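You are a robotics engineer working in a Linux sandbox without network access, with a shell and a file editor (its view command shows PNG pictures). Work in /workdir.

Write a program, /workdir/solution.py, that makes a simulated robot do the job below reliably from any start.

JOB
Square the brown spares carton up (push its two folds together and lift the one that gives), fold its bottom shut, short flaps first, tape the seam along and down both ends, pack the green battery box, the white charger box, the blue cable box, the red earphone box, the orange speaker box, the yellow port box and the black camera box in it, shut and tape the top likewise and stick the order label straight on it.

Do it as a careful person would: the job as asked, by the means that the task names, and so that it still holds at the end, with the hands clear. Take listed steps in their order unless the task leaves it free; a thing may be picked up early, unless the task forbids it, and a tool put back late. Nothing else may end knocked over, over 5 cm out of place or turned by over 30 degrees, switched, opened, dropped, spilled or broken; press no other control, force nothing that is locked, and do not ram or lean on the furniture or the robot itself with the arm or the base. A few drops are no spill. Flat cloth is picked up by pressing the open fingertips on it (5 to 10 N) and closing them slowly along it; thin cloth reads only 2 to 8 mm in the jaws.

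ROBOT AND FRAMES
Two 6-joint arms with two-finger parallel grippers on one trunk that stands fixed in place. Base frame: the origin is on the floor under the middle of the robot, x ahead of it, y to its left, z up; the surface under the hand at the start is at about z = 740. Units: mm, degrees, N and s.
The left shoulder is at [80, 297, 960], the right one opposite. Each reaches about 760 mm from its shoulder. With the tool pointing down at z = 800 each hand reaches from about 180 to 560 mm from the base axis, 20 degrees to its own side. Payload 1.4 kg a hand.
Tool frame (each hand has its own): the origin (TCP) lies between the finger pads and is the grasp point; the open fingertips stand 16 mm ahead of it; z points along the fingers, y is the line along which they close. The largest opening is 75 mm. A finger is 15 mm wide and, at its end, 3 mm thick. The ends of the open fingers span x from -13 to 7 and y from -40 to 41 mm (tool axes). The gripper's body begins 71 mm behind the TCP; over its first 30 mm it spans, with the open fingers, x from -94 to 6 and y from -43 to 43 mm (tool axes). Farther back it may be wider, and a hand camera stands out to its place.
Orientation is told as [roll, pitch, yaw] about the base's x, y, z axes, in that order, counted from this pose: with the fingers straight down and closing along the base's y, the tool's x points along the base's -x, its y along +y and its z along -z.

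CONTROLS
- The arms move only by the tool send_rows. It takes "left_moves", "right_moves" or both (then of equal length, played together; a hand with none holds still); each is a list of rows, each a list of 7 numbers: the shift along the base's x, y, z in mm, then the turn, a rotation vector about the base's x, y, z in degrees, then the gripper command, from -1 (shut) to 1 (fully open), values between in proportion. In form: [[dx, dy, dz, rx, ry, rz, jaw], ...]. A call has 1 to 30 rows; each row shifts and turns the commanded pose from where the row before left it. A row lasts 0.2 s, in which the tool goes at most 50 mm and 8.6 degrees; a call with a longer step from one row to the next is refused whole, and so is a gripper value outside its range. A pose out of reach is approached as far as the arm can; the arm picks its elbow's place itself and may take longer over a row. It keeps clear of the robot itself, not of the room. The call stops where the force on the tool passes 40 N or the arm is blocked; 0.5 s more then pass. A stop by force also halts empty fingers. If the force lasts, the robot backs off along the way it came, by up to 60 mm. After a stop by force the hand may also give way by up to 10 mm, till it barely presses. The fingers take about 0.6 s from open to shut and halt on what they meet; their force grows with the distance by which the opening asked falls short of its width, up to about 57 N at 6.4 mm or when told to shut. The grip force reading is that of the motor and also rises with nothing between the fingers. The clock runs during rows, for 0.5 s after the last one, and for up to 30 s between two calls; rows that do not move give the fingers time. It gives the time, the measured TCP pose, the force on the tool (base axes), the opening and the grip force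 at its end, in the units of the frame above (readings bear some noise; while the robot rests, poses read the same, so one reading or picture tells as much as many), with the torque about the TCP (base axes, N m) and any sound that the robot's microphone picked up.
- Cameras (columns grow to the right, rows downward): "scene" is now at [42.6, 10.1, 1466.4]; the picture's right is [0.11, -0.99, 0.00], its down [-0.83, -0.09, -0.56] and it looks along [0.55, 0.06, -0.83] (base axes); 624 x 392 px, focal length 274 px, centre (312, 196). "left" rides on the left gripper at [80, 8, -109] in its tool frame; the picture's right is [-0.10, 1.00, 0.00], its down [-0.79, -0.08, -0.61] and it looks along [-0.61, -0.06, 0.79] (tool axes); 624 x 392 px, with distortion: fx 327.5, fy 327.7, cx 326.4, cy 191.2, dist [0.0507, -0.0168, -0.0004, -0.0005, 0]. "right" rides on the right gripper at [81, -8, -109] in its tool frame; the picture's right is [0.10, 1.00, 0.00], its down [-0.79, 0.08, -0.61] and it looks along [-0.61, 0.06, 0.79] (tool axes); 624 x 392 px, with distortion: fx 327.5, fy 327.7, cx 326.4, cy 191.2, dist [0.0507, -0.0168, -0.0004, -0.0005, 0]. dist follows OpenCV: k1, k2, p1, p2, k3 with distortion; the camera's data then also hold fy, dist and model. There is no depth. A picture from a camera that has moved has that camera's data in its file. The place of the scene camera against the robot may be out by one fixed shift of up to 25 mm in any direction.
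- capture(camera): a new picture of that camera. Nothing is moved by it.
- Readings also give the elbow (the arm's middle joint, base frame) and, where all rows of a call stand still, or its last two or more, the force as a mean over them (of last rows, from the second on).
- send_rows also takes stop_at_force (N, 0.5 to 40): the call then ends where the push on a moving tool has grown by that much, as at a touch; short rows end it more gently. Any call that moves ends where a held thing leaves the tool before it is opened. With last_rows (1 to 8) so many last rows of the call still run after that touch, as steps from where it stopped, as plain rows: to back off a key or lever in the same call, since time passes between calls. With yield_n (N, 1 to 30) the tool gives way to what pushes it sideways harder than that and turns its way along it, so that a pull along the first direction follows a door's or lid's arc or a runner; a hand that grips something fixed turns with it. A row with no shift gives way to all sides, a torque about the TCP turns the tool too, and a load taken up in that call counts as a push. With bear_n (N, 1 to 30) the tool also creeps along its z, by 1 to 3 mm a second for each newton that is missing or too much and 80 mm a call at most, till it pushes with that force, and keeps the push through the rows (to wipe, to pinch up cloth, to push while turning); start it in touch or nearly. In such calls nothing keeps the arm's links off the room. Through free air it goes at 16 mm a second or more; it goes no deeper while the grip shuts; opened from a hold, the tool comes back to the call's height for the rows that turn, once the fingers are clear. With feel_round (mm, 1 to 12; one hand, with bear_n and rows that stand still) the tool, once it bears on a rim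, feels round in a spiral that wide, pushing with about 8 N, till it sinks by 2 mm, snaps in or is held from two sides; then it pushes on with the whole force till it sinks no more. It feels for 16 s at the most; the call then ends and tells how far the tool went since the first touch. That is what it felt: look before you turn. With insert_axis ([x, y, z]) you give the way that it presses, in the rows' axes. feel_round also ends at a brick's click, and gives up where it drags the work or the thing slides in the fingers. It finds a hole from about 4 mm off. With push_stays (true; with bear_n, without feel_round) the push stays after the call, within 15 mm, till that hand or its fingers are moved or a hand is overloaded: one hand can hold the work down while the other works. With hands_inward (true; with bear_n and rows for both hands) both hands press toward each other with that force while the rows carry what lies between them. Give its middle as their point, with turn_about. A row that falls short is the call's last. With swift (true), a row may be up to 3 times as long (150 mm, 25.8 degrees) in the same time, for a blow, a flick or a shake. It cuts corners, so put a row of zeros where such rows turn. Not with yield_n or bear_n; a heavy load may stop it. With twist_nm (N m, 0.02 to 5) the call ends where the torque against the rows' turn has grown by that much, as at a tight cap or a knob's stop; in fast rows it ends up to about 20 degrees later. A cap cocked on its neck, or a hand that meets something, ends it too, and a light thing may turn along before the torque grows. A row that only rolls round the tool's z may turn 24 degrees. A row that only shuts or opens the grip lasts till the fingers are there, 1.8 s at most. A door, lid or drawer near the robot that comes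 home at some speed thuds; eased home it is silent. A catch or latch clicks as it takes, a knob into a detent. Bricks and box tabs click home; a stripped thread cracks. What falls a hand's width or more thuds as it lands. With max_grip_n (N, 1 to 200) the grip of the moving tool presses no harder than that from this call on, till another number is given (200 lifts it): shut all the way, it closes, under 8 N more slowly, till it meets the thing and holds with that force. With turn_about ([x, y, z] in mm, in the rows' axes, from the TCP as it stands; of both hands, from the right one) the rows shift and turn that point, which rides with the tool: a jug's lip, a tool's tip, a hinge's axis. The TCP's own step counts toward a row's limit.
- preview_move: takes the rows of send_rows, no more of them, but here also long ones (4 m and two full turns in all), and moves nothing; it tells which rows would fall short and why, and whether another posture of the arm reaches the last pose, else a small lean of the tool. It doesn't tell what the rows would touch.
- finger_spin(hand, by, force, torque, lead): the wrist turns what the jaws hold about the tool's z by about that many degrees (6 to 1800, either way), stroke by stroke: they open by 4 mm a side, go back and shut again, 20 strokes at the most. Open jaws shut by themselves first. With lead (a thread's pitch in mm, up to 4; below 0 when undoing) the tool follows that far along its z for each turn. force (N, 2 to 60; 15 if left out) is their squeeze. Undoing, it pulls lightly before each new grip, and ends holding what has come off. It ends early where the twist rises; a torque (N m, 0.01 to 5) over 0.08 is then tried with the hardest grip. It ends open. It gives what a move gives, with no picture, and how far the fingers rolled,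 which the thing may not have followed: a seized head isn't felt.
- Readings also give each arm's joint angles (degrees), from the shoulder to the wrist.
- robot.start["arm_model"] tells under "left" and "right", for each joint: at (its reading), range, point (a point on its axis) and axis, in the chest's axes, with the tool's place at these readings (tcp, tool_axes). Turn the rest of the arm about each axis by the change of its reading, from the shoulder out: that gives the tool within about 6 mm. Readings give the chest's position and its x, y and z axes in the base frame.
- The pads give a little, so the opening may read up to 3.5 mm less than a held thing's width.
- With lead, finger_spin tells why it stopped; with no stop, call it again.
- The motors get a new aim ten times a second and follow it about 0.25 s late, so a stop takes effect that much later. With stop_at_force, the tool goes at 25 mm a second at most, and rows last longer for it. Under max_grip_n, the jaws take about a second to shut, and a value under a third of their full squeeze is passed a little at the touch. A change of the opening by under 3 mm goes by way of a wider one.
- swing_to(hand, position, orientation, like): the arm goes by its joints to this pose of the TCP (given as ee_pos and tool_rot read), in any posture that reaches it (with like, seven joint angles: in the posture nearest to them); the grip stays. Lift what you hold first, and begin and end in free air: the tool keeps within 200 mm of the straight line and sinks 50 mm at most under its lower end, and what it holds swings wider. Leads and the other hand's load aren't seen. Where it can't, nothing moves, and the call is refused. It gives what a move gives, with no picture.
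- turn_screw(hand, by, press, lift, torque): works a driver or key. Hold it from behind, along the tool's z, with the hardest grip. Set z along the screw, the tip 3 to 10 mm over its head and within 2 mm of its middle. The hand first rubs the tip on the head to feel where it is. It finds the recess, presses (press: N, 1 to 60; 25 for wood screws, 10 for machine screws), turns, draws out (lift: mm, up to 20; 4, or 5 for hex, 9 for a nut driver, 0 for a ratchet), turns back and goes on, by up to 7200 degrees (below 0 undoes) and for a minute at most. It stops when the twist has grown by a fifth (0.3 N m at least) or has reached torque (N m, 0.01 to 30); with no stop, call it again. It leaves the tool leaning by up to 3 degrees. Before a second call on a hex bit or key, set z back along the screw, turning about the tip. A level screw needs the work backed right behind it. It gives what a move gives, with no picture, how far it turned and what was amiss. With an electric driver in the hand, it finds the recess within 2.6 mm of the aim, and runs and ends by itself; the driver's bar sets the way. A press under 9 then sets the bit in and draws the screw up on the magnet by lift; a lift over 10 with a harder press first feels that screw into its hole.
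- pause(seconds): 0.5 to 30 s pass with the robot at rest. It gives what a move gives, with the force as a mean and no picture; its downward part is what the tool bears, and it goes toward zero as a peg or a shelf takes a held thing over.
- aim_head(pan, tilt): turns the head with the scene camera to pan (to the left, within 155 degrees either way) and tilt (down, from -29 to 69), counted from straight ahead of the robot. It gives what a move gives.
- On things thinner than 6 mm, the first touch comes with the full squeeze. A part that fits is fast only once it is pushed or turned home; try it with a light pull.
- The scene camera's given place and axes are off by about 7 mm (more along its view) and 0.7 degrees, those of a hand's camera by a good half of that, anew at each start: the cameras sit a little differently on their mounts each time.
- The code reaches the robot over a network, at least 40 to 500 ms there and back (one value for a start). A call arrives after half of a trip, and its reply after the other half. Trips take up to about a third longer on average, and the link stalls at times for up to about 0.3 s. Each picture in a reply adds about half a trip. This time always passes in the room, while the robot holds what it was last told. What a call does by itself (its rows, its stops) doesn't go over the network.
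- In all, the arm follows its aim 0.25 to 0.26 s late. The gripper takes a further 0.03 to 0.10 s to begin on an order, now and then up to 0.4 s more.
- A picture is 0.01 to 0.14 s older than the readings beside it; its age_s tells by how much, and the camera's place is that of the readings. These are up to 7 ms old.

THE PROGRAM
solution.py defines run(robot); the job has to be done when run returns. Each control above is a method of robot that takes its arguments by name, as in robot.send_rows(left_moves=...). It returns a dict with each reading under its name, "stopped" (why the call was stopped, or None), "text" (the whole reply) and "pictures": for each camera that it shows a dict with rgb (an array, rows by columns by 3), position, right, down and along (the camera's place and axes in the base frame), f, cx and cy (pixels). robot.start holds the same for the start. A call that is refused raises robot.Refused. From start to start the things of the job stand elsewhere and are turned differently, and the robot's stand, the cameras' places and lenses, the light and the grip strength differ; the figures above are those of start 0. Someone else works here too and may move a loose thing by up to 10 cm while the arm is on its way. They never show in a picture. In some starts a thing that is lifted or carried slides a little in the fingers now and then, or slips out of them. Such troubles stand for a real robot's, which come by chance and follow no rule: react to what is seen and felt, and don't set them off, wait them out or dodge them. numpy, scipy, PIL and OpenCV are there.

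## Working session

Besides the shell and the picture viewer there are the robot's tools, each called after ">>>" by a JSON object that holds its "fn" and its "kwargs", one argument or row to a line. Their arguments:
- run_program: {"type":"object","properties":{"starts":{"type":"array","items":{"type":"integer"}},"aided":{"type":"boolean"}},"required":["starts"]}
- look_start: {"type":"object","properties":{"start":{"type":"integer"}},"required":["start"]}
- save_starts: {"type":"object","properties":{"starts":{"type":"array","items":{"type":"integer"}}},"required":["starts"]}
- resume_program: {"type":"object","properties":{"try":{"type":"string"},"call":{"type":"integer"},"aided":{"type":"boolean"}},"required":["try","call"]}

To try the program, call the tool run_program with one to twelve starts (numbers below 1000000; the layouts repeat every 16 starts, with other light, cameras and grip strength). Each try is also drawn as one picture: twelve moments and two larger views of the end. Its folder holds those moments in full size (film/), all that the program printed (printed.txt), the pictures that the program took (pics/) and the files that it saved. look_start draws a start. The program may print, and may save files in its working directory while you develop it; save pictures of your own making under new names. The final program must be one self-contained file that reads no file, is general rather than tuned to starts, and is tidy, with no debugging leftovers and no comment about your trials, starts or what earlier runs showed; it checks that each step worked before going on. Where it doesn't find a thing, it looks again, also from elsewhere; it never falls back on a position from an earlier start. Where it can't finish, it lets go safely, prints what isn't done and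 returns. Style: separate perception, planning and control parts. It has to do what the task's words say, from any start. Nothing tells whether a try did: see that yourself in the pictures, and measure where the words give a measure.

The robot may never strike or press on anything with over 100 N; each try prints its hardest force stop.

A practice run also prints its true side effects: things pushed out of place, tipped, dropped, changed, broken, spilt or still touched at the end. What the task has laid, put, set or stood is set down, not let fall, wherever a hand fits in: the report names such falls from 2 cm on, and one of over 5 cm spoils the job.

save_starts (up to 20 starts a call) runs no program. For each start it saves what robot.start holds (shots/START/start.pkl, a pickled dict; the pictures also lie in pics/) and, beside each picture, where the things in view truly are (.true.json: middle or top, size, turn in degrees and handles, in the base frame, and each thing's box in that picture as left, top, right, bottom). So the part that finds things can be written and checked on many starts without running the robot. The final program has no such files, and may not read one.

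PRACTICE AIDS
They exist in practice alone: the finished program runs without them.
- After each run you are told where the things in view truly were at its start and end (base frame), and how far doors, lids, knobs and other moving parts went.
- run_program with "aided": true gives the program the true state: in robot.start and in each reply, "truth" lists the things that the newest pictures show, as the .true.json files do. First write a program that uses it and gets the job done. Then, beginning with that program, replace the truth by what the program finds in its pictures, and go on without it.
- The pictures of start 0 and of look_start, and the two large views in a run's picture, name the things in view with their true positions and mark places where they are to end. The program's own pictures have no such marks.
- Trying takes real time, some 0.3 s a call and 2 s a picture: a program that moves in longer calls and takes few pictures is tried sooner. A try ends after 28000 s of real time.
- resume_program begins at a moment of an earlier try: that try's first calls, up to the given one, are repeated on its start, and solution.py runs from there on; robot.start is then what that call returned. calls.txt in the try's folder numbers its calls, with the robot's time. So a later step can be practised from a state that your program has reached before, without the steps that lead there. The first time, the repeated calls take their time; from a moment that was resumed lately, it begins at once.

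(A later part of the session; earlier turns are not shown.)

View /workdir/pics/o.png

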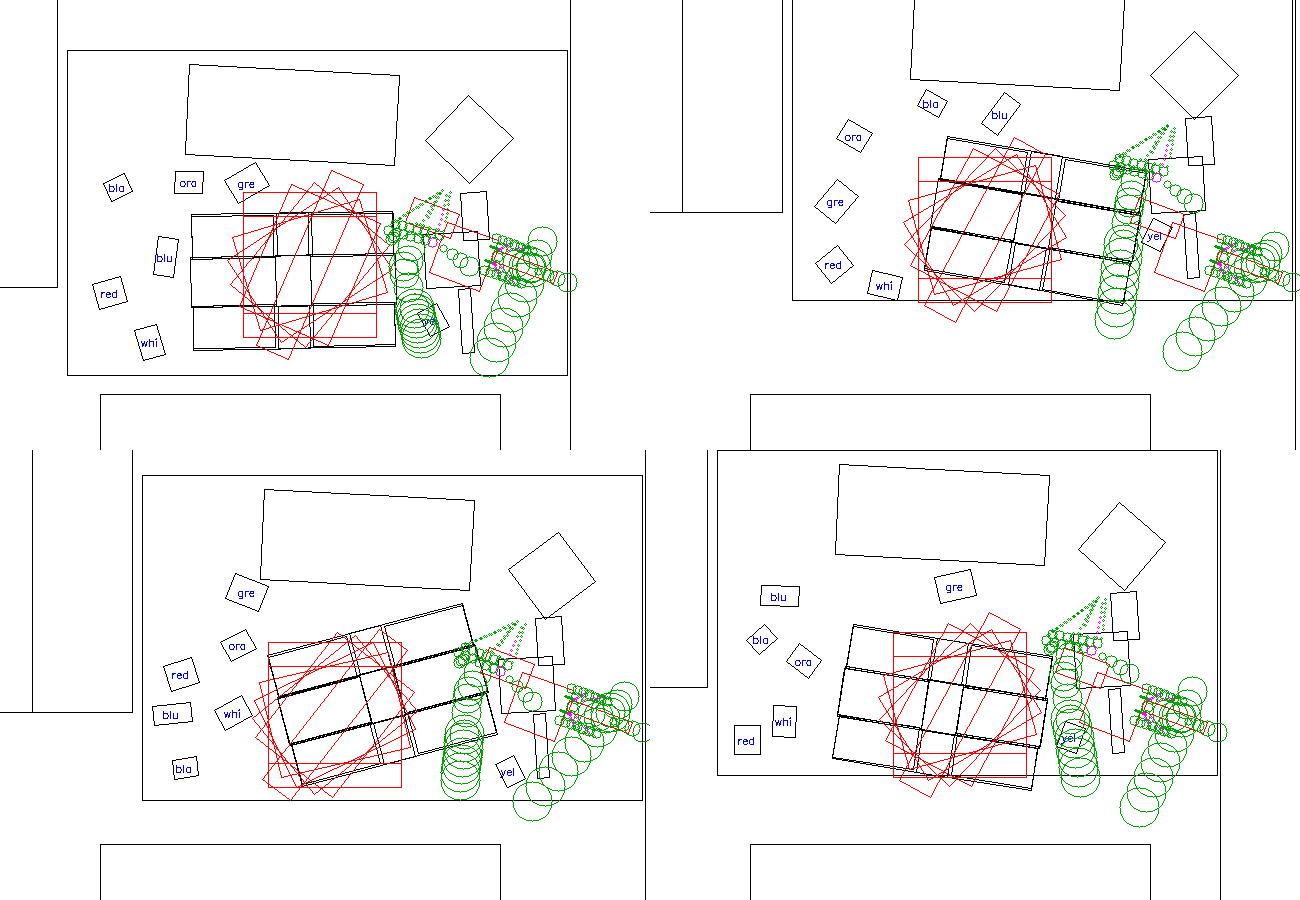

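```bash
cd /workdir; wc -l p/*.py
```

```text
   179 p/a_geometry.py
   183 p/b_robot.py
   171 p/c_things.py
   257 p/d_see.py
   206 p/e_find.py
   194 p/f_moves.py
   360 p/g_plan.py
   163 p/h_control.py
   570 p/i_job.py
  2283 total
```

```bash
cd /workdir; cat p/a_geometry.py p/b_robot.py p/c_things.py
```

```text
"""Pack a spares order: square the carton, tape its bottom, pack seven boxes, tape its top and label it.

The parts, in order: geometry, models of the robot and the things, perception, planning, control and
the steps of the job.  Units are mm, degrees and N; poses are in the base frame unless said otherwise.
"""
import copy
import itertools
import math
from functools import cached_property, lru_cache, partial

import cv2
import numpy as np
from numpy.lib.stride_tricks import sliding_window_view
from scipy.spatial.distance import cdist
from scipy.spatial.transform import Rotation

# ======================================================================================================
# Geometry
# ======================================================================================================

UP = np.array([0.0, 0.0, 1.0])
TOOL_DOWN = np.diag([-1.0, 1.0, -1.0])
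CUBE = np.array(list(itertools.product((-1.0, 1.0), repeat=3)))
LATTICE = np.array(list(itertools.product(np.linspace(-1, 1, 5), np.linspace(-1, 1, 4), (-1, 1))))
TABLE = 740.0
SIDE = {"left": 1, "right": -1}
HANDS = tuple(SIDE)
OTHER = dict(zip(HANDS, HANDS[::-1]))


class Failed(Exception):
    """A step that cannot be carried through."""


def vec(*values):
    return np.array(values, float)


def unit(v):
    v = np.asarray(v, float)
    return v / np.linalg.norm(v, axis=-1, keepdims=True)


def sin(degrees):
    return math.sin(math.radians(degrees))


def cos(degrees):
    return math.cos(math.radians(degrees))


def atan2(y, x):
    return math.degrees(math.atan2(y, x))


def wrap(degrees, period=360.0):
    return (degrees + period / 2) % period - period / 2


def rot_x(a):
    return np.array([[1, 0, 0], [0, cos(a), -sin(a)], [0, sin(a), cos(a)]])


def rot_y(a):
    return np.array([[cos(a), 0, sin(a)], [0, 1, 0], [-sin(a), 0, cos(a)]])


def rot_z(a):
    return np.array([[cos(a), -sin(a), 0], [sin(a), cos(a), 0], [0, 0, 1]])


def from_rotvec(degrees):
    return cv2.Rodrigues(np.radians(np.asarray(degrees, float)))[0]


def to_rotvec(R):
    return np.degrees(Rotation.from_matrix(R).as_rotvec())


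def from_rpy(roll, pitch, yaw):
    """Tool axes for an orientation as the robot tells it."""
    return rot_z(yaw) @ rot_y(pitch) @ rot_x(roll) @ TOOL_DOWN


def axes_along(z, x):
    """Axes with the given z, and with x as near as can be to the given one."""
    z = unit(z)
    x = unit(np.asarray(x, float) - z * np.dot(x, z))
    return np.column_stack([x, np.cross(z, x), z])


class Pose:
    """A rigid frame with origin p and axes R.  Calling it maps points out of the frame."""

    def __init__(self, p=(0, 0, 0), R=None):
        self.p = np.array(p, float)
        self.R = np.eye(3) if R is None else np.array(R, float)

    def __matmul__(self, other):
        return Pose(self.p + self.R @ other.p, self.R @ other.R)

    def __call__(self, points):
        return np.asarray(points, float) @ self.R.T + self.p

    @property
    def yaw(self):
        return atan2(self.R[1, 0], self.R[0, 0])

    def inv(self):
        return Pose(-self.R.T @ self.p, self.R.T)

    def shifted(self, by):
        return Pose(self.p + by, self.R)

    def moved(self, dx, dy, turn):
        """Slid over the table and turned about its own origin."""
        return Pose(self.p + (dx, dy, 0), rot_z(turn) @ self.R)

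    def toward(self, other, share):
        turn = to_rotvec(other.R @ self.R.T)
        return Pose(self.p + share * (other.p - self.p), from_rotvec(share * turn) @ self.R)

    def gap(self, other):
        """Distance and angle to another pose."""
        trace = np.trace(other.R @ self.R.T)
        return np.linalg.norm(other.p - self.p), math.degrees(math.acos(min(1.0, max(-1.0, (trace - 1) / 2))))


def level(x, y, z, yaw=0.0):
    return Pose((x, y, z), rot_z(yaw))


class Block:
    """A cuboid round the origin of its pose."""

    def __init__(self, pose, size):
        self.pose, self.size = pose, np.asarray(size, float)

    @property
    def corners(self):
        return self.pose(CUBE * self.size / 2)

    @property
    def balls(self):
        """Points all over it, as balls of no size."""
        return np.c_[self.pose(LATTICE * self.size / 2), np.zeros(len(LATTICE))]


def span(frame, x, y, z):
    """The block that fills the given ranges of a frame."""
    low, high = np.array([x, y, z], float).T
    return Block(frame @ Pose((low + high) / 2), np.abs(high - low))


def carried(pose, balls):
    """Balls (rows of x, y, z, radius) mapped out of a frame."""
    return np.column_stack([pose(balls[:, :3]), balls[:, 3]])


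class Solids:
    """Blocks to measure distances to."""

    def __init__(self, blocks):
        self.axes = np.array([block.pose.R.T for block in blocks]).reshape(-1, 3, 3)
        self.centres = np.array([block.pose.p @ block.pose.R for block in blocks]).reshape(-1, 3, 1)
        self.halves = np.array([block.size / 2 for block in blocks]).reshape(-1, 3, 1)

    def clearance(self, balls):
        """The least room between the balls and the blocks."""
        beyond = np.abs(self.axes @ balls[:, :3].T - self.centres) - self.halves
        distance = np.sqrt((np.maximum(beyond, 0) ** 2).sum(1)) + np.minimum(beyond.max(1), 0)
        return (distance - balls[:, 3]).min(initial=np.inf)


def between(a, b):
    """The least room between two sets of balls."""
    return (cdist(a[:, :3], b[:, :3]) - a[:, None, 3] - b[:, 3]).min(initial=np.inf)


# ======================================================================================================
# Models of the robot
# ======================================================================================================

TIP = vec(-3, 0, 16)
EYE = vec(80, 0, -109)
FINGER_BALLS = 56
OPEN = 75.0
LASH = vec(0.14, 0.02, 0.02, 0.05, 0.2, 0.1)


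def finger_corners(jaw, side):
    inner = side * jaw / 2
    outer, root = inner + side * 3, inner + side * 25
    return np.array([(5, inner, 16), (5, outer, 16), (-11, inner, 16), (-11, outer, 16), (7, root, -50),
                     (-30, root, -50), (7, root, -70), (-50, root, -70), (-90, inner, -70), (7, inner, -70)], float)


@lru_cache(maxsize=None)
def hand_balls(jaw):
    """Balls that outline a hand with its camera, in its tool frame.  The first FINGER_BALLS outline the fingers."""
    fingers = []
    body = [((-44, 0, -110, 29), (-44, 0, -166, 31), 3), ((20, 0, -95, 8), (80, 0, -118, 20), 4),
            ((-84, -18, -100, 13), (-84, 18, -100, 13), 3)]
    for side in (-1, 1):
        c = np.c_[finger_corners(jaw, side), np.zeros(10)]
        fingers += [(c[1], c[4], 8), (c[3], c[5], 8), (c[2], c[8], 12)]
        body += [((-91, side * 34, -80, 10), (1, side * 34, -80, 10), 7), (c[6], c[7], 5)]
    return np.vstack([np.linspace(*row) for row in fingers + body])


def slack(q, lead):
    """How far the links lag behind their motors, by play and by weight; lead tells which way each joint last moved."""
    pitch = q[1] + q[2] + q[3] - 180
    return LASH * lead + vec(0, 0, 0, 0.5 * sin(pitch), 0.2 * cos(pitch) * sin(q[4] - 90), 0)


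class Errors:
    """How an arm and its camera truly lie against what the readings tell.

    The values are the joints' offsets (6), a shift of the whole arm (3) and the camera's slip on its mount (6).
    """

    SPREAD = vec(0.7, 0.4, 0.4, 2.5, 2.5, 2.5, 6, 6, 1, 4, 4, 5, 0.3, 0.3, 0.3)

    def __init__(self, values=np.zeros(15)):
        self.offset, self.shift = values[:6], values[6:9]
        self.slip = Pose(values[9:12], from_rotvec(values[12:]))


class Kinematics:
    """The six joints of one arm, with their angles as the motors count them."""

    LOW = vec(-148, -88, 2, -88, 2, -118)
    HIGH = vec(173, 118, 175, 88, 178, 118)
    UPPER, FORE, FORE_BEND, WRIST = 264.0, math.hypot(245, 60), atan2(60, 245), 74.0
    TCP = vec(44.0, 0.0, 166.3)
    ALONG_LINKS = np.vstack([np.linspace((1, 0, 0, 0), (0, 1, 0, 0), 7), np.linspace((0, 0, 1, 0), (0, 0, 0, 1), 3)])

    def __init__(self, hand, errors=Errors()):
        self.side, self.offset = SIDE[hand], errors.offset
        self.base = vec(60.0, 300.0 * self.side, 960.0) + errors.shift

    def chain(self, q):
        """A point on each joint's axis, these axes, and the tool pose."""
        q = q + self.offset
        turn = rot_z(-self.side * q[0])
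        shoulder = self.base + turn[:, 0] * 20
        elbow = shoulder + turn @ rot_y(q[1])[:, 2] * self.UPPER
        wrist = elbow + turn @ rot_y(q[1] + q[2] - self.FORE_BEND)[:, 2] * self.FORE
        pitched = turn @ rot_y(q[1] + q[2] + q[3] - 180)
        knuckle = wrist - pitched[:, 2] * self.WRIST
        R = pitched @ rot_x(self.side * (q[4] - 90)) @ rot_z(self.side * q[5]) @ TOOL_DOWN
        points = [self.base, shoulder, elbow, wrist, knuckle, knuckle]
        axes = [-self.side * UP, *[turn[:, 1]] * 3, self.side * pitched[:, 0], -self.side * R[:, 2]]
        return np.array(points), np.array(axes), Pose(knuckle + R @ self.TCP, R)

    def forward(self, q):
        return self.chain(q)[2]

    def inverse(self, pose):
        """The joint angles for a tool pose, or None if it is too far."""
        knuckle = pose.p - pose.R @ self.TCP - self.base
        heading = atan2(knuckle[1], knuckle[0])
        M = rot_z(-heading) @ pose.R @ TOOL_DOWN
        pitch = atan2(M[0, 2], M[2, 2])
        swing = atan2(-M[1, 2], math.hypot(M[0, 2], M[2, 2]))
        out = math.hypot(knuckle[0], knuckle[1]) - 20 + self.WRIST * sin(pitch)
        up = knuckle[2] + self.WRIST * cos(pitch)
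        bend = (out ** 2 + up ** 2 - self.UPPER ** 2 - self.FORE ** 2) / (2 * self.UPPER * self.FORE)
        if abs(bend) > 1:
            return None
        bend = math.degrees(math.acos(bend))
        shoulder = atan2(out, up) - atan2(self.FORE * sin(bend), self.UPPER + self.FORE * cos(bend))
        elbow = bend + self.FORE_BEND
        return vec(-self.side * heading, shoulder, elbow, wrap(pitch + 180 - shoulder - elbow),
                   90 + self.side * swing, self.side * atan2(M[1, 0], M[1, 1])) - self.offset

    def margin(self, q):
        """How many degrees the joints have left."""
        if q is None:
            return -90.0
        return min((q - self.LOW).min(), (self.HIGH - q).min(), (q[2] - self.FORE_BEND - 8) / 2)

    def balls(self, q, jaw):
        """Balls that outline the hand, the forearm and the wrist."""
        points, axes, tool = self.chain(q)
        elbow, wrist, knuckle = points[2:5]
        ends = np.array([(*elbow, 40), (*wrist, 40), (*wrist, 30), (*(knuckle + 60 * self.side * axes[4]), 30)])
        return np.vstack([carried(tool, hand_balls(round(jaw))), self.ALONG_LINKS @ ends])

    def parts(self, q, jaw):
        """Convex bodies that take in all of the arm that may hide something from a camera."""
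        points, axes, tool = self.chain(q)
        shoulder, elbow, wrist, knuckle = points[1:5]
        links = ((shoulder, elbow, 45), (elbow, wrist, 45), (wrist, knuckle + 60 * self.side * axes[4], 32))
        hand = (((-100, 12), (-46, 46), (-112, -70)), ((-76, -12), (-32, 32), (-198, -90)), ((0, 98), (-24, 24), (-135, -90)))
        return ([tool(finger_corners(jaw + 4, side) * (1.1, 1, 1) - (0, 2 * side, 0)) for side in (-1, 1)]
                + [span(tool, *ranges).corners for ranges in hand] + [np.vstack([a + CUBE * r, b + CUBE * r]) for a, b, r in links])


class Load:
    """What a hand holds, in its tool frame."""

    def __init__(self, weight=0.0, centre=TIP, blocks=()):
        self.weight, self.centre, self.blocks = weight, centre, blocks
        self.balls = np.vstack([np.zeros((0, 4))] + [block.balls for block in blocks])


class Aim:
    """Where a hand is to be, how far open, and with what force it is to push at which point of its tool frame."""

    def __init__(self, pose, jaw=0.0, push=(0, 0, 0), at=TIP):
        self.pose, self.jaw, self.push, self.at = pose, jaw, np.array(push, float), at

    def toward(self, other, share):
        blend = [a + share * (b - a) for a, b in ((self.jaw, other.jaw), (self.push, other.push), (self.at, other.at))]
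        return Aim(self.pose.toward(other.pose, share), *blend)

    def shifted(self, by):
        return Aim(self.pose.shifted(by), self.jaw, at=self.at)

    def opened(self, jaw):
        return Aim(self.pose, jaw, self.push, self.at)

    def pushing(self, push):
        return Aim(self.pose, self.jaw, push, self.at)


def touch(point, R, push=(0, 0, 0), jaw=0.0, finger=0):
    """The aim with axes R that has the middle between the fingertips, or one of them (-1 or 1), at a point."""
    at = TIP + (0, finger * jaw / 2, 0)
    return Aim(Pose(point - R @ at, R), jaw, push, at)


class ArmModel:
    """An arm as it truly is, with its soft joints and what it holds."""

    STIFFNESS = vec(80, 80, 80, 10, 10, 10)
    FLEX = vec(0, 0, 0, 1, 1, 1)

    def __init__(self, hand):
        self.hand, self.errors, self.kin, self.load = hand, Errors(), Kinematics(hand), Load()

    def levers(self, q, at):
        """The torque (N m) on each joint for a newton along each axis at a point of the tool."""
        points, axes, tool = self.kin.chain(q)
        return np.cross(axes, tool(at) - points) / 1000

    def burden(self, q):
        return self.levers(q, self.load.centre) @ UP * self.load.weight

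    def give(self, q, aim):
        """By how many degrees the joints give way to an aim's push and the load."""
        if not self.load.weight and not aim.push.any():
            return np.zeros(6)
        torque = self.levers(q, aim.at) @ aim.push + self.burden(q)
        return np.degrees(torque / self.STIFFNESS) + self.FLEX * torque

    def balls(self, q, jaw):
        return np.vstack([self.kin.balls(q, jaw), carried(self.kin.forward(q), self.load.balls)])


# ======================================================================================================
# Models of the things
# ======================================================================================================

class Carton:
    """A tube of four walls with four flaps at either end.

    Its frame sits in the middle of the tube, with x along the long walls and z along the tube.  The flap
    angles (0 straight on, 90 shut) are those of the +z end and then of the -z end, each in the order
    +x, -x (short flaps), +y, -y (long flaps).  The corner angle is 90 once the tube is square.
    """

    LONG, WIDE, HIGH, CARD, FLAP, SLOT = 240.0, 170.0, 101.0, 3.5, 85.0, 7.0
    LID, FLAT = (HIGH + CARD) / 2, 2.2

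    def __init__(self, pose, corner=90.0, flaps=np.zeros(8)):
        self.pose, self.corner, self.flaps = pose, corner, np.array(flaps, float)

    @classmethod
    def lying(cls, ground, corner, flaps=np.zeros(8)):
        """On one long wall, whose middle is at the frame ground, with the tube along that frame's x."""
        middle = (0, -cls.WIDE / 2 * cos(corner), cls.CARD + cls.WIDE / 2 * sin(corner))
        return cls(ground @ Pose(middle, axes_along((1, 0, 0), (0, 1, 0))), corner, flaps)

    @property
    def ground(self):
        """The frame under the long wall on which it lies."""
        middle = self.across((0, self.WIDE / 2 * cos(self.corner), 0))
        return level(*middle[:2], TABLE, self.across.yaw)

    @property
    def across(self):
        """The level frame in its middle, with y along the long walls and to the left."""
        return level(*self.pose.p, 20 + wrap(self.pose.yaw + 70, 180))

    @property
    def lid(self):
        """The level frame on its upper end as that would be when shut, with x along the seam and to the right."""
        return self.across.moved(0, 0, -90).shifted(UP * self.LID)

    @property
    def upper(self):
        """Which of the flaps are those of its upper end."""
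        return slice(0, 4) if self.pose.R[2, 2] > 0 else slice(4, 8)

    def at(self, pose):
        return Carton(pose, self.corner, self.flaps)

    def folded(self, *upper):
        carton = self.at(self.pose)
        carton.flaps[self.upper] = upper
        return carton

    def on_table(self):
        return self.at(self.pose.shifted(UP * (TABLE - np.vstack(self.parts())[:, 2].min())))

    def panels(self):
        """The four walls and then the eight flaps."""
        across = vec(-cos(self.corner), sin(self.corner), 0) * self.WIDE / 2
        along = vec(self.LONG / 2, 0, 0)
        short, long = (self.WIDE, self.HIGH / 2 - self.CARD), (self.LONG, self.HIGH / 2)
        sides = [(along, 90 - self.corner, *short), (-along, 270 - self.corner, *short), (across, 90, *long), (-across, -90, *long)]
        walls, flaps = [], [None] * 8
        for k, (middle, outward, width, hinge) in enumerate(sides):
            wall = self.pose @ Pose(middle, rot_z(outward))
            walls.append(Block(wall @ Pose((self.CARD / 2, 0, 0)), (self.CARD, width, 2 * hinge)))
            for index, end in ((k, 1), (k + 4, -1)):
                bend = rot_y(-end * self.flaps[index])
                centre = (self.CARD / 2, 0, end * hinge) + bend[:, 2] * end * self.FLAP / 2
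                flaps[index] = Block(wall @ Pose(centre, bend), (self.CARD, width - self.SLOT, self.FLAP))
        return walls + flaps

    def parts(self):
        return [panel.corners for panel in self.panels()]

    def creases(self):
        """The ends of the creases and slots that show on the upper side of the flat carton."""
        panels = self.panels()
        short, long = panels[0], panels[2]
        lines = [wall.pose(wall.size / 2 * [(1, -0.95, end), (1, 0.95, end)]) for wall in (short, long) for end in (-1, 1)]
        return lines + [short.pose(short.size / 2 * [(1, 1, 0.1 * end), (1, 1, 2.7 * end)]) for end in (-1, 1)]


class Box(Block):
    """One of the boxes to be packed, with x along its long side."""

    SIZES = {"green": (72, 54, 18), "white": (62, 46, 34), "blue": (76, 40, 24), "red": (58, 52, 28),
             "orange": (56, 44, 26), "yellow": (52, 42, 20), "black": (48, 38, 22)}

    def __init__(self, name, pose, size=None):
        super().__init__(pose, self.SIZES[name] if size is None else size)
        self.name = name

    def at(self, pose):
        return Box(self.name, pose, self.size)


class Gun:
    """The tape gun.  Lying on its side, its x runs from the handle to the roller and its z is up."""

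    LYING, HANDLE, WEIGHT = 29.0, 24.0, 4.1
    ROLLER, MASS_CENTRE = vec(140, -57, 0), vec(15, -10, -4)

    @staticmethod
    def blocks(pose):
        """The handle, the roll and the head."""
        return [span(pose, (-155, -27), (-30, -6), (-14, 14)), span(pose, (-21, 87), (-49, 59), (-29, 27)),
                span(pose, (70, 165), (-72, -20), (-29, 29))]

    @classmethod
    def parts(cls, pose):
        """The coloured parts: the handle and the roll."""
        roll = [(33 + 54 * cos(a), 5 + 54 * sin(a), z) for a in range(0, 360, 15) for z in (-24, 24)]
        return [cls.blocks(pose)[0].corners, pose(roll)]


class Label:
    """The order label, with x along it, from the end that stands out of its feeder."""

    SIZE, FEEDER_HIGH = vec(114, 76, 0.4), 75.0

    @classmethod
    def parts(cls, pose):
        return [Block(pose, cls.SIZE).corners]

    @classmethod
    def feeder(cls, pose):
        return span(pose, (-35, 90), (-62, 62), (-cls.FEEDER_HIGH, -1))


class World:
    """What is known of the work place.  The table's frame is on its top, the board's under the middle of its foot."""

    TABLE_SIZE = vec(650, 1000, 24)

    def __init__(self):
        self.table = self.board = self.gun = self.feeder = self.carton = None
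        self.boxes = {}

    @classmethod
    def top(cls, table):
        return Block(table.shifted(-UP * cls.TABLE_SIZE[2] / 2), cls.TABLE_SIZE)

    @classmethod
    def tiles(cls, table):
        """The room in which boxes may lie on the table, in small parts."""
        xs, ys = (np.linspace(-size / 2, size / 2, 7) for size in cls.TABLE_SIZE[:2])
        return [span(table, x, y, (0, 35)).corners for x in zip(xs, xs[1:]) for y in zip(ys, ys[1:])]

    @staticmethod
    def leaflet(board, high=300):
        return span(board @ Pose(R=rot_y(36)), (0, 4), (-210, 210), (0, high))

    def room(self):
        """All that stands fast, but for the table: the robot's plate and post, the walls and the cupboard."""
        blocks = [span(Pose(), (-100, 162), (-400, 400), (860, 895)), span(Pose(), (-100, -28), (-37, 37), (860, 1500))]
        if self.table is not None:
            blocks += [span(self.table, (-900, 900), (-900, -505), (-700, 1500)), span(self.table, (-150, 900), (520, 1500), (-700, 70)),
                       span(self.table, (-150, 900), (720, 1500), (0, 220)), self.leaflet(self.board)]
        return blocks

    def obstacles(self, *but):
        """Everything that a hand has to keep clear of, but for the things named."""
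        groups = {name: [box] for name, box in self.boxes.items()}
        groups["table"] = [span(Pose(), (0, 1200), (-900, 900), (0, TABLE))] if self.table is None else [self.top(self.table)]
        groups["gun"] = [] if self.gun is None else Gun.blocks(self.gun)
        groups["feeder"] = [] if self.feeder is None else [Label.feeder(self.feeder)]
        groups["carton"] = [] if self.carton is None else self.carton.panels()
        return self.room() + [block for name, blocks in groups.items() if name not in but for block in blocks]
```

```bash
cd /workdir; cat p/f_moves.py p/h_control.py
```

```text
# ======================================================================================================
# Planning: the shapes of the hands' moves
#
# Each function gives one aim.  Its first arguments are the planner's to choose, and the last ones tell
# how far the move has got.
# ======================================================================================================

def viewing(roll, pitch, yaw, distance, target):
    """With a target in the part of the hand's picture that the fingers leave free."""
    R = from_rpy(roll, pitch, yaw)
    return Aim(Pose(target - R @ (EYE + unit((-0.42, 0, 0.9)) * distance), R), OPEN)


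def resting(hand):
    """Out of the way, and watching the place of work."""
    return viewing(38 * SIDE[hand], -16, -107 * SIDE[hand], 545, vec(440, 0, 850))


CAGE = 48.0


def rising_fold(corner):
    """Where the fold that gives is at a corner angle, and the direction from there to the other fold."""
    fold = vec(0, -Carton.LONG / 2 - Carton.WIDE * cos(corner), Carton.CARD + Carton.WIDE * sin(corner))
    return fold, unit(vec(0, Carton.LONG / 2, Carton.CARD) - fold)


def bracing(pitch, ground, corner, force=0.0, gap=0.0, high=0.0):
    """The left fingertips against the fold that stays down: on the table, or so high on the wall above it."""
    R = ground.R @ from_rpy(-np.interp(corner, (40, 60, 95), (20, 30, 38)), pitch, 0)
    inset = high * cos(corner) / sin(corner) if corner > 45 else 0.0
    push = -force * rising_fold(corner)[1] * (1, 1, 0) - UP * (0.0 if high else 1.5)
    return touch(ground((0, Carton.LONG / 2 + 5 + gap - inset, high)), R, ground.R @ push)


def caging(pitch, lean, ground, corner, force=0.0, down=0.0, gap=0.0, high=0.0):
    """The open right hand over the fold that gives, with its outer finger behind that fold."""
    fold, inward = rising_fold(corner)
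    lean = np.interp(corner, (12, 30, 90, 140), (lean, 24, 24, 14))
    depth = np.interp(corner, (0, 30), (4, CAGE * sin(lean) - 4))
    out = max((Carton.CARD - depth * cos(corner)) / sin(corner), -0.4 * depth) if corner > 30 else -2.0
    return touch(ground(fold + (0, -out - gap, high - depth)), ground.R @ from_rpy(lean, pitch, 0),
                 ground.R @ inward * force - UP * down, CAGE, -1)


def pinching(hand, lean, first, last, frame, turned=0.0, force=0.0, gap=0.0):
    """Fingertips on a short wall.  They turn with the carton from their first pitch on, but not beyond the last."""
    side = SIDE[hand]
    R = frame.R @ from_rpy(-side * lean, min(first, last - turned), 0)
    return touch(frame((0, side * (Carton.LONG / 2 + 5.5 + gap), 20)), R, force * (0.06 * UP - side * frame.R[:, 1]))


def tumbling(carton, goal):
    """The carton's frames, each with its turn, as it goes over its far edge and on to a place."""
    start = carton.across
    reach = start.inv()(np.vstack(carton.parts()))
    edge = vec(reach[reach[:, 2] < reach[:, 2].min() + 15, 0].max(), 0, TABLE - start.p[2])
    frames = []
    for turned in range(0, 91, 10):
        share = min(turned / 60, 1)
        at = start(edge) + share * (goal + (edge[2], 0, 0) - start(edge))
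        at[2] = TABLE + np.interp(turned, (0, 10, 50, 65, 90), (0, 7, 7, -3, -1))
        R = rot_z(start.yaw * (1 - share)) @ rot_y(turned)
        frames.append((Pose(at - R @ edge, R), turned))
    return frames


def swivelling(carton, goal):
    """The carton's frames as it is lifted and turned about the vertical, till its long walls face the robot."""
    start = carton.across
    end = level(*goal[:2], start.p[2])
    return [(start.toward(end, share).shifted(UP * lift), 0)
            for share, lift in ((0, 0), (0, 6), (0.2, 6), (0.4, 6), (0.6, 6), (0.8, 6), (1, 6), (1, -1))]


def folding(hinge, R, radius, angle, force=0.0, gap=0.0):
    """Fingertips on the outside of a flap.  The hinge's frame is level, with y outward."""
    outward = hinge.R @ (0, cos(angle), sin(angle))
    return touch(hinge((0, -radius * sin(angle), radius * cos(angle))) + outward * gap, R, -force * outward)


def folding_short(hand, tilt, lid, *state):
    """On the short flap at the hand's own side.  The lid's x points to the right."""
    side = SIDE[hand]
    hinge = lid @ level(-side * Carton.LONG / 2, 0, -1.5 * Carton.CARD, 90 * side)
    return folding(hinge, lid.R @ rot_x(tilt) @ from_rpy(0, -22, 90 - 90 * side), 63, *state)


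SHORT_FOLD = ((0, 0, 50), (0, 0, 25), (20, 1, 16), (40, 2, 11), (65, 3, 8), (90, 3, 6), (110, 3, 8), (130, 3, 10), (147, 3, 11))
SHORT_RELEASE = ((120, 1, 9), (90, 0, 8), (60, 0, 30), (35, 0, 50))


def folding_long(hand, lean, pitch, lid, angle, *state):
    """On the long flap at the hand's own side.  The lid's x points away from the robot."""
    side = SIDE[hand]
    hinge = lid @ level(HOLD_AT, side * Carton.WIDE / 2, -0.5 * Carton.CARD, 90 - 90 * side)
    radius = 66 if hand == "left" else np.interp(angle, (40, 90), (62, 50))
    return folding(hinge, lid.R @ from_rpy(-side * lean, pitch, 0), radius, angle, *state)


HOLD_AT = -50.0


def straddling(pitch, lid, jaw, lean, force):
    """The left hand with one fingertip on its own long flap, and the other one opening out over the seam."""
    return touch(lid((HOLD_AT, 21, 0.5)), lid.R @ from_rpy(-lean, pitch, 0), -UP * force, jaw, 1)


STRADDLE = ((19, 25, 6), (38, 25, 6), (38, 25, 6), (38, 0, 6), (38, 0, 9), (38, 0, 12))


def steadying(lean, pitch, lid, down=0.0, along=0.0):
    """The left fingertips on the lid, beside the way of the tape."""
    return touch(lid((10, 60, 3)), lid.R @ from_rpy(-lean, pitch, 0), lid.R @ (along, 0, -down))


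def gripping_flap(side, pitch, lid, high=0.0, jaw=0.0):
    """The jaws over the edge of a long flap that stands up."""
    return Aim(lid @ Pose((0, side * (Carton.WIDE + Carton.CARD) / 2, Carton.FLAP - 15 + high), from_rpy(0, pitch, 0)), jaw)


def gun_grasp(pitch, turn):
    """The tool's pose in the gun's frame.  Taping needs the turn of 180, which has the camera over the roll."""
    return Pose((-50, -18, -3), from_rpy(0, -pitch, 0) @ rot_z(turn))


def taping(grasp, lid, along, high, lean, push_along=0.0, push_up=0.0):
    """The gun upright over the seam, leaning toward the robot, with its roller's axle at a place in the lid's frame."""
    R = lid.R @ axes_along((0, -1, 0), (sin(lean), 0, -cos(lean)))
    gun = Pose(lid((along, 0, high)) - R @ Gun.ROLLER, R)
    return Aim(gun @ grasp, 0.0, lid.R @ (push_along, 0, push_up), grasp.inv()(Gun.ROLLER))


TAPE_APPROACH = ((165, 54, 22), (160, -51, 15), (143, -51, 15))
TAPE_STICK = ((136, -51, 15, -2), (136, -51, 15, -4), (136, -51, 15, -5))
TAPE_UP = ((136, -8, 18, -5), (136, 0, 20, -2), (135, 8, 21, -1), (128, 15, 22, 0, -1), (115, 15, 22, 0, -3), (82, 12, 22, 0, -6))
TAPE_ALONG = ((60, 12, 26, -1, -6), (-100, 12, 38, -1, -6))
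TAPE_ROUND = ((-116, 12, 41, -1, -3), (-127, 12, 43, -1, -1), (-140, 8, 45, -1, 0), (-144, -12, 47, 0, -0.5))
TAPE_DOWN = ((-136, -16, 47, 2), (-136, -16, 47, 4), (-136, -58, 47, 5, -1))
TAPE_CUT = tuple((-136, -58, lean, 5) for lean in (41, 36, 31, 26, 20))
TAPE_LEAVE = ((-138, -58, 30), (-160, -58, 25), (-165, 50, 25))


def box_grasp(box, turn, pitch):
    """The tool's pose in a box's frame."""
    half = box.size[2] / 2
    high = max(half - 17, 3 + 8 * sin(abs(pitch)) - half)
    return touch(rot_z(turn) @ (7 * sin(pitch), 0, high), from_rpy(0, -pitch, turn)).pose


def box_width(box, grasp):
    """How wide a box is for the fingers."""
    along, across = np.abs(grasp.R[:2, 1])
    return min((box.size[0] + 16 * across) / max(along, 1e-6), (box.size[1] + 16 * along) / max(across, 1e-6))


def reaching(box, grasp, room=26.0):
    """The aims over a box and round it."""
    aim = Aim(box.pose @ grasp, min(box_width(box, grasp) + room, OPEN))
    return [aim.shifted(UP * 40 - aim.pose.R[:, 2] * 30), aim]


def lowering(box, grasp, lid):
    """The way of a held box into the open carton: down the middle, and then over to its place."""
    aim = Aim(box.pose @ grasp, box_width(box, grasp) + 8)
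    along, across, high = lid.inv()(box.pose.p)
    inward = lid.R @ (-0.14 * along, -0.55 * across, 0)
    over = Carton.FLAP + 25 + box.size[2] / 2 - high
    return [aim.shifted(inward + UP * over), aim.shifted(inward + UP * 55), aim.shifted(UP * 40), aim]


def sliding(R, box, force=0.0, high=0.0):
    """Fingertips on top of a box, to draw it over the table."""
    return touch(box.pose.p + UP * (box.size[2] / 2 + 3 + high), R, -UP * force)


def holding_label(skew, label, dip, high=0.0, along=0.0, back=0.0, jaw=0.0):
    """The jaws, nearly level, round the near end of the label."""
    R = label.R @ rot_y(dip) @ rot_z(skew) @ from_rpy(0, -90, 0) @ rot_z(-90)
    return touch(label((along - 41, -14, high)) - R[:, 2] * back, R, jaw=jaw)


LABEL_APPROACH = ((15, 70, 0, 50, 26), (15, -5, 0, 50, 26), (15, -2, 0, 0, 26))
LABEL_LIFT = ((15, 6), (15, 30), (8, 110, -30))
LABEL_LAY = ((5, 90), (10, 55, 12), (15, 40, 9), (22, 25, 4))
LABEL_DABS = ((20, 0), (-2, 0), (-24, 0), (-46, 0), (-46, -25), (-46, 25), (46, 25), (46, -25))
LABEL_LEAVE = ((30, 18, 3, 0, 14), (30, 18, 3, 25, 14), (30, 30, 3, 45, 14))


def dabbing(lean, pitch, label, along, across, high=0.0, force=0.0):
    """The left fingertips on the label."""
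    return touch(label((along, across, 3 + high)), label.R @ from_rpy(-lean, pitch, 0), -UP * force)


# ======================================================================================================
# Control
# ======================================================================================================

class Stopped(Failed):
    """The robot has ended a move by itself."""


class Arm(ArmModel):
    """Turns aims into commands that allow for the arm's errors, its friction and its softness."""

    FRICTION = vec(0.42, 1.12, 1.0, 1.0, 1.1, 0.97)
    DROOP = vec(0, 0.18, 0.1, 0, 0, 0)

    def __init__(self, hand, start):
        super().__init__(hand)
        self.nominal = Kinematics(hand)
        self.read(start)
        self.mount = self.read_pose.inv() @ Camera(start["pictures"][hand]).pose
        self.restart(self.width)

    def read(self, readings):
        self.joints = np.delete(np.array(readings[self.hand + "_joint angles"], float), 2)
        self.read_pose = Pose(readings[self.hand + "_ee_pos"], from_rpy(*readings[self.hand + "_tool_rot"]))
        self.width = readings[self.hand + "_gripper_width"]

    def restart(self, jaw):
        """Go on from the measured pose, as the robot does after a stop."""
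        self.command, self.sent, self.wanted, self.lead = self.read_pose, self.joints, self.joints, np.zeros(6)
        self.aim = Aim(self.kin.forward(self.wanted), jaw)

    def correct(self, errors):
        self.errors, self.kin = errors, Kinematics(self.hand, errors)
        self.aim = Aim(self.kin.forward(self.wanted), self.aim.jaw)

    @property
    def torque(self):
        """What the joints exert beyond the arm's own weight and friction."""
        return np.radians(self.sent - self.joints - self.lead * self.FRICTION + self.DROOP) * self.STIFFNESS

    @property
    def angles(self):
        return self.joints - slack(self.joints, self.lead) - self.FLEX * self.torque

    @property
    def pose(self):
        return self.kin.forward(self.angles)

    @property
    def miss(self):
        """From where the working point should be to where it is."""
        return self.pose(self.aim.at) - self.aim.pose(self.aim.at)

    def push(self):
        """The force that the hand exerts at its working point."""
        trust = 1 / (np.radians(self.FRICTION) * self.STIFFNESS)
        levers = self.levers(self.angles, self.aim.at)
        return np.linalg.lstsq(levers * trust[:, None], (self.torque - self.burden(self.angles)) * trust, rcond=None)[0]

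    def lacking(self, direction):
        """The further force along a direction that would bring the working point to its aim."""
        levers = self.levers(self.angles, self.aim.at) @ direction
        return -self.miss @ direction / np.sum(1000 * levers ** 2 / self.STIFFNESS)

    def step_to(self, aim):
        """The shift and the turn of the command that lead on to an aim."""
        q = self.kin.inverse(aim.pose)
        if self.kin.margin(q) < -6:
            raise Failed(f"the {self.hand} hand cannot reach {aim.pose.p.round()}")
        self.lead = np.clip(self.lead + (q - self.wanted) / 0.25, -1, 1)
        self.wanted, self.aim = q, aim
        q = q + slack(q, self.lead) + self.lead * self.FRICTION - self.DROOP + self.give(q, aim)
        self.sent = np.clip(q, self.kin.LOW + vec(1, 1, 17, 0.5, 1, 1), self.kin.HIGH - 0.5)
        before, self.command = self.command, self.nominal.forward(self.sent)
        return np.r_[self.command.p - before.p, to_rotvec(self.command.R @ before.R.T)]


class Rig:
    """Both arms."""

    ROW_TIME, ROWS, ROW_SHIFT, ROW_TURN = 0.2, 30, 49.0, 8.4

    def __init__(self, robot):
        self.robot, self.heard = robot, ""
        self.arms = {hand: Arm(hand, robot.start) for hand in HANDS}
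        self.adrift = set()

    def take(self, reply):
        self.heard += str(reply.get("heard", ""))
        for arm in self.arms.values():
            arm.read(reply)
        return reply

    def play(self, tracks, **options):
        """Play one aim a row for each hand in tracks."""
        for hand, track in tracks.items():
            kin = self.arms[hand].kin
            if min(kin.margin(kin.inverse(aim.pose)) for aim in track) < -6:
                raise Failed(f"a move of the {hand} hand leads out of its reach")
        rows = {hand: [] for hand in tracks}
        for aims in zip(*tracks.values()):
            steps = [self.arms[hand].step_to(aim) for hand, aim in zip(tracks, aims)]
            parts = 1 + int(max(max(np.linalg.norm(s[:3]) / self.ROW_SHIFT, np.linalg.norm(s[3:]) / self.ROW_TURN) for s in steps))
            for hand, aim, step in zip(tracks, aims, steps):
                rows[hand] += [[*map(float, step / parts), float(np.clip(2 * aim.jaw / OPEN - 1, -1, 1))]] * parts
        self.heard = ""
        for first in range(0, max(map(len, rows.values())), self.ROWS):
            reply = self.take(self.robot.send_rows(**{hand + "_moves": rows[hand][first:first + self.ROWS] for hand in rows}, **options))
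            short = [hand for hand in tracks if f"{hand} hand out of reach" in reply["text"]]
            if reply["stopped"] or short:
                for hand in tracks:
                    self.arms[hand].restart((rows[hand][first:first + self.ROWS][-1][6] + 1) * OPEN / 2)
                    self.adrift.add(hand)
                raise Stopped(reply["stopped"] or f"the {short[0]} hand fell short of its way")

    def move(self, speed=120.0, turn=36.0, rest=0, grip=None, **ways):
        """Lead hands through their aims on straight lines, in step with each other, and rest for some rows."""
        ways = {hand: [way] if isinstance(way, Aim) else list(way) for hand, way in ways.items()}
        tracks = {hand: [self.arms[hand].aim] for hand in ways}
        for index in range(max(map(len, ways.values()))):
            legs = {hand: (tracks[hand][-1], way[min(index, len(way) - 1)]) for hand, way in ways.items()}
            gaps = [a.pose.gap(b.pose) for a, b in legs.values()]
            count = 1 + int(max(max(far / speed, angle / turn) for far, angle in gaps) / self.ROW_TIME)
            for hand, (a, b) in legs.items():
                tracks[hand] += [a.toward(b, (k + 1) / count) for k in range(count)]
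        self.play({hand: track[1:] + track[-1:] * rest for hand, track in tracks.items()}, **({"max_grip_n": grip} if grip else {}))

    def follow(self, paths, jaws, rest=1):
        """Lead hands along paths of postures, easing in and out."""
        length = max(len(path) for path in paths.values()) - 1
        count = math.ceil(length / 2) + 2
        pace = np.minimum(np.minimum(np.arange(count) + 1.5, np.arange(count)[::-1] + 0.8), 3)
        tracks = {}
        for hand, path in paths.items():
            places = np.cumsum(pace) / pace.sum() * (len(path) - 1)
            postures = np.column_stack([np.interp(places, np.arange(len(path)), joint) for joint in path.T])
            tracks[hand] = [Aim(self.arms[hand].kin.forward(q), jaws[hand]) for q in postures]
        self.play({hand: track + track[-1:] * rest for hand, track in tracks.items()})

    def jaws(self, hand, opening, grip=None):
        """Open or shut a hand where it is.  Returns the opening that it comes to."""
        self.move(rest=3, grip=grip, **{hand: self.arms[hand].aim.opened(opening)})
        return self.arms[hand].width

    def pause(self, seconds):
        self.take(self.robot.pause(seconds=seconds))

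    def anchor(self, hand):
        """After a stop, make the robot's commanded pose the same as the one reckoned here.  The hand must be in free air."""
        if hand in self.adrift:
            arm = self.arms[hand]
            orientation = Rotation.from_matrix(arm.command.R @ TOOL_DOWN).as_euler("xyz", degrees=True)
            self.take(self.robot.swing_to(hand=hand, position=arm.command.p.tolist(), orientation=orientation.tolist(),
                                          like=np.insert(arm.sent, 2, 0).tolist()))
            self.adrift.remove(hand)

    def aim_head(self, pan, tilt):
        self.take(self.robot.aim_head(pan=pan, tilt=tilt))

    def picture(self, camera):
        return self.robot.capture(camera=camera)["pictures"][camera]
```

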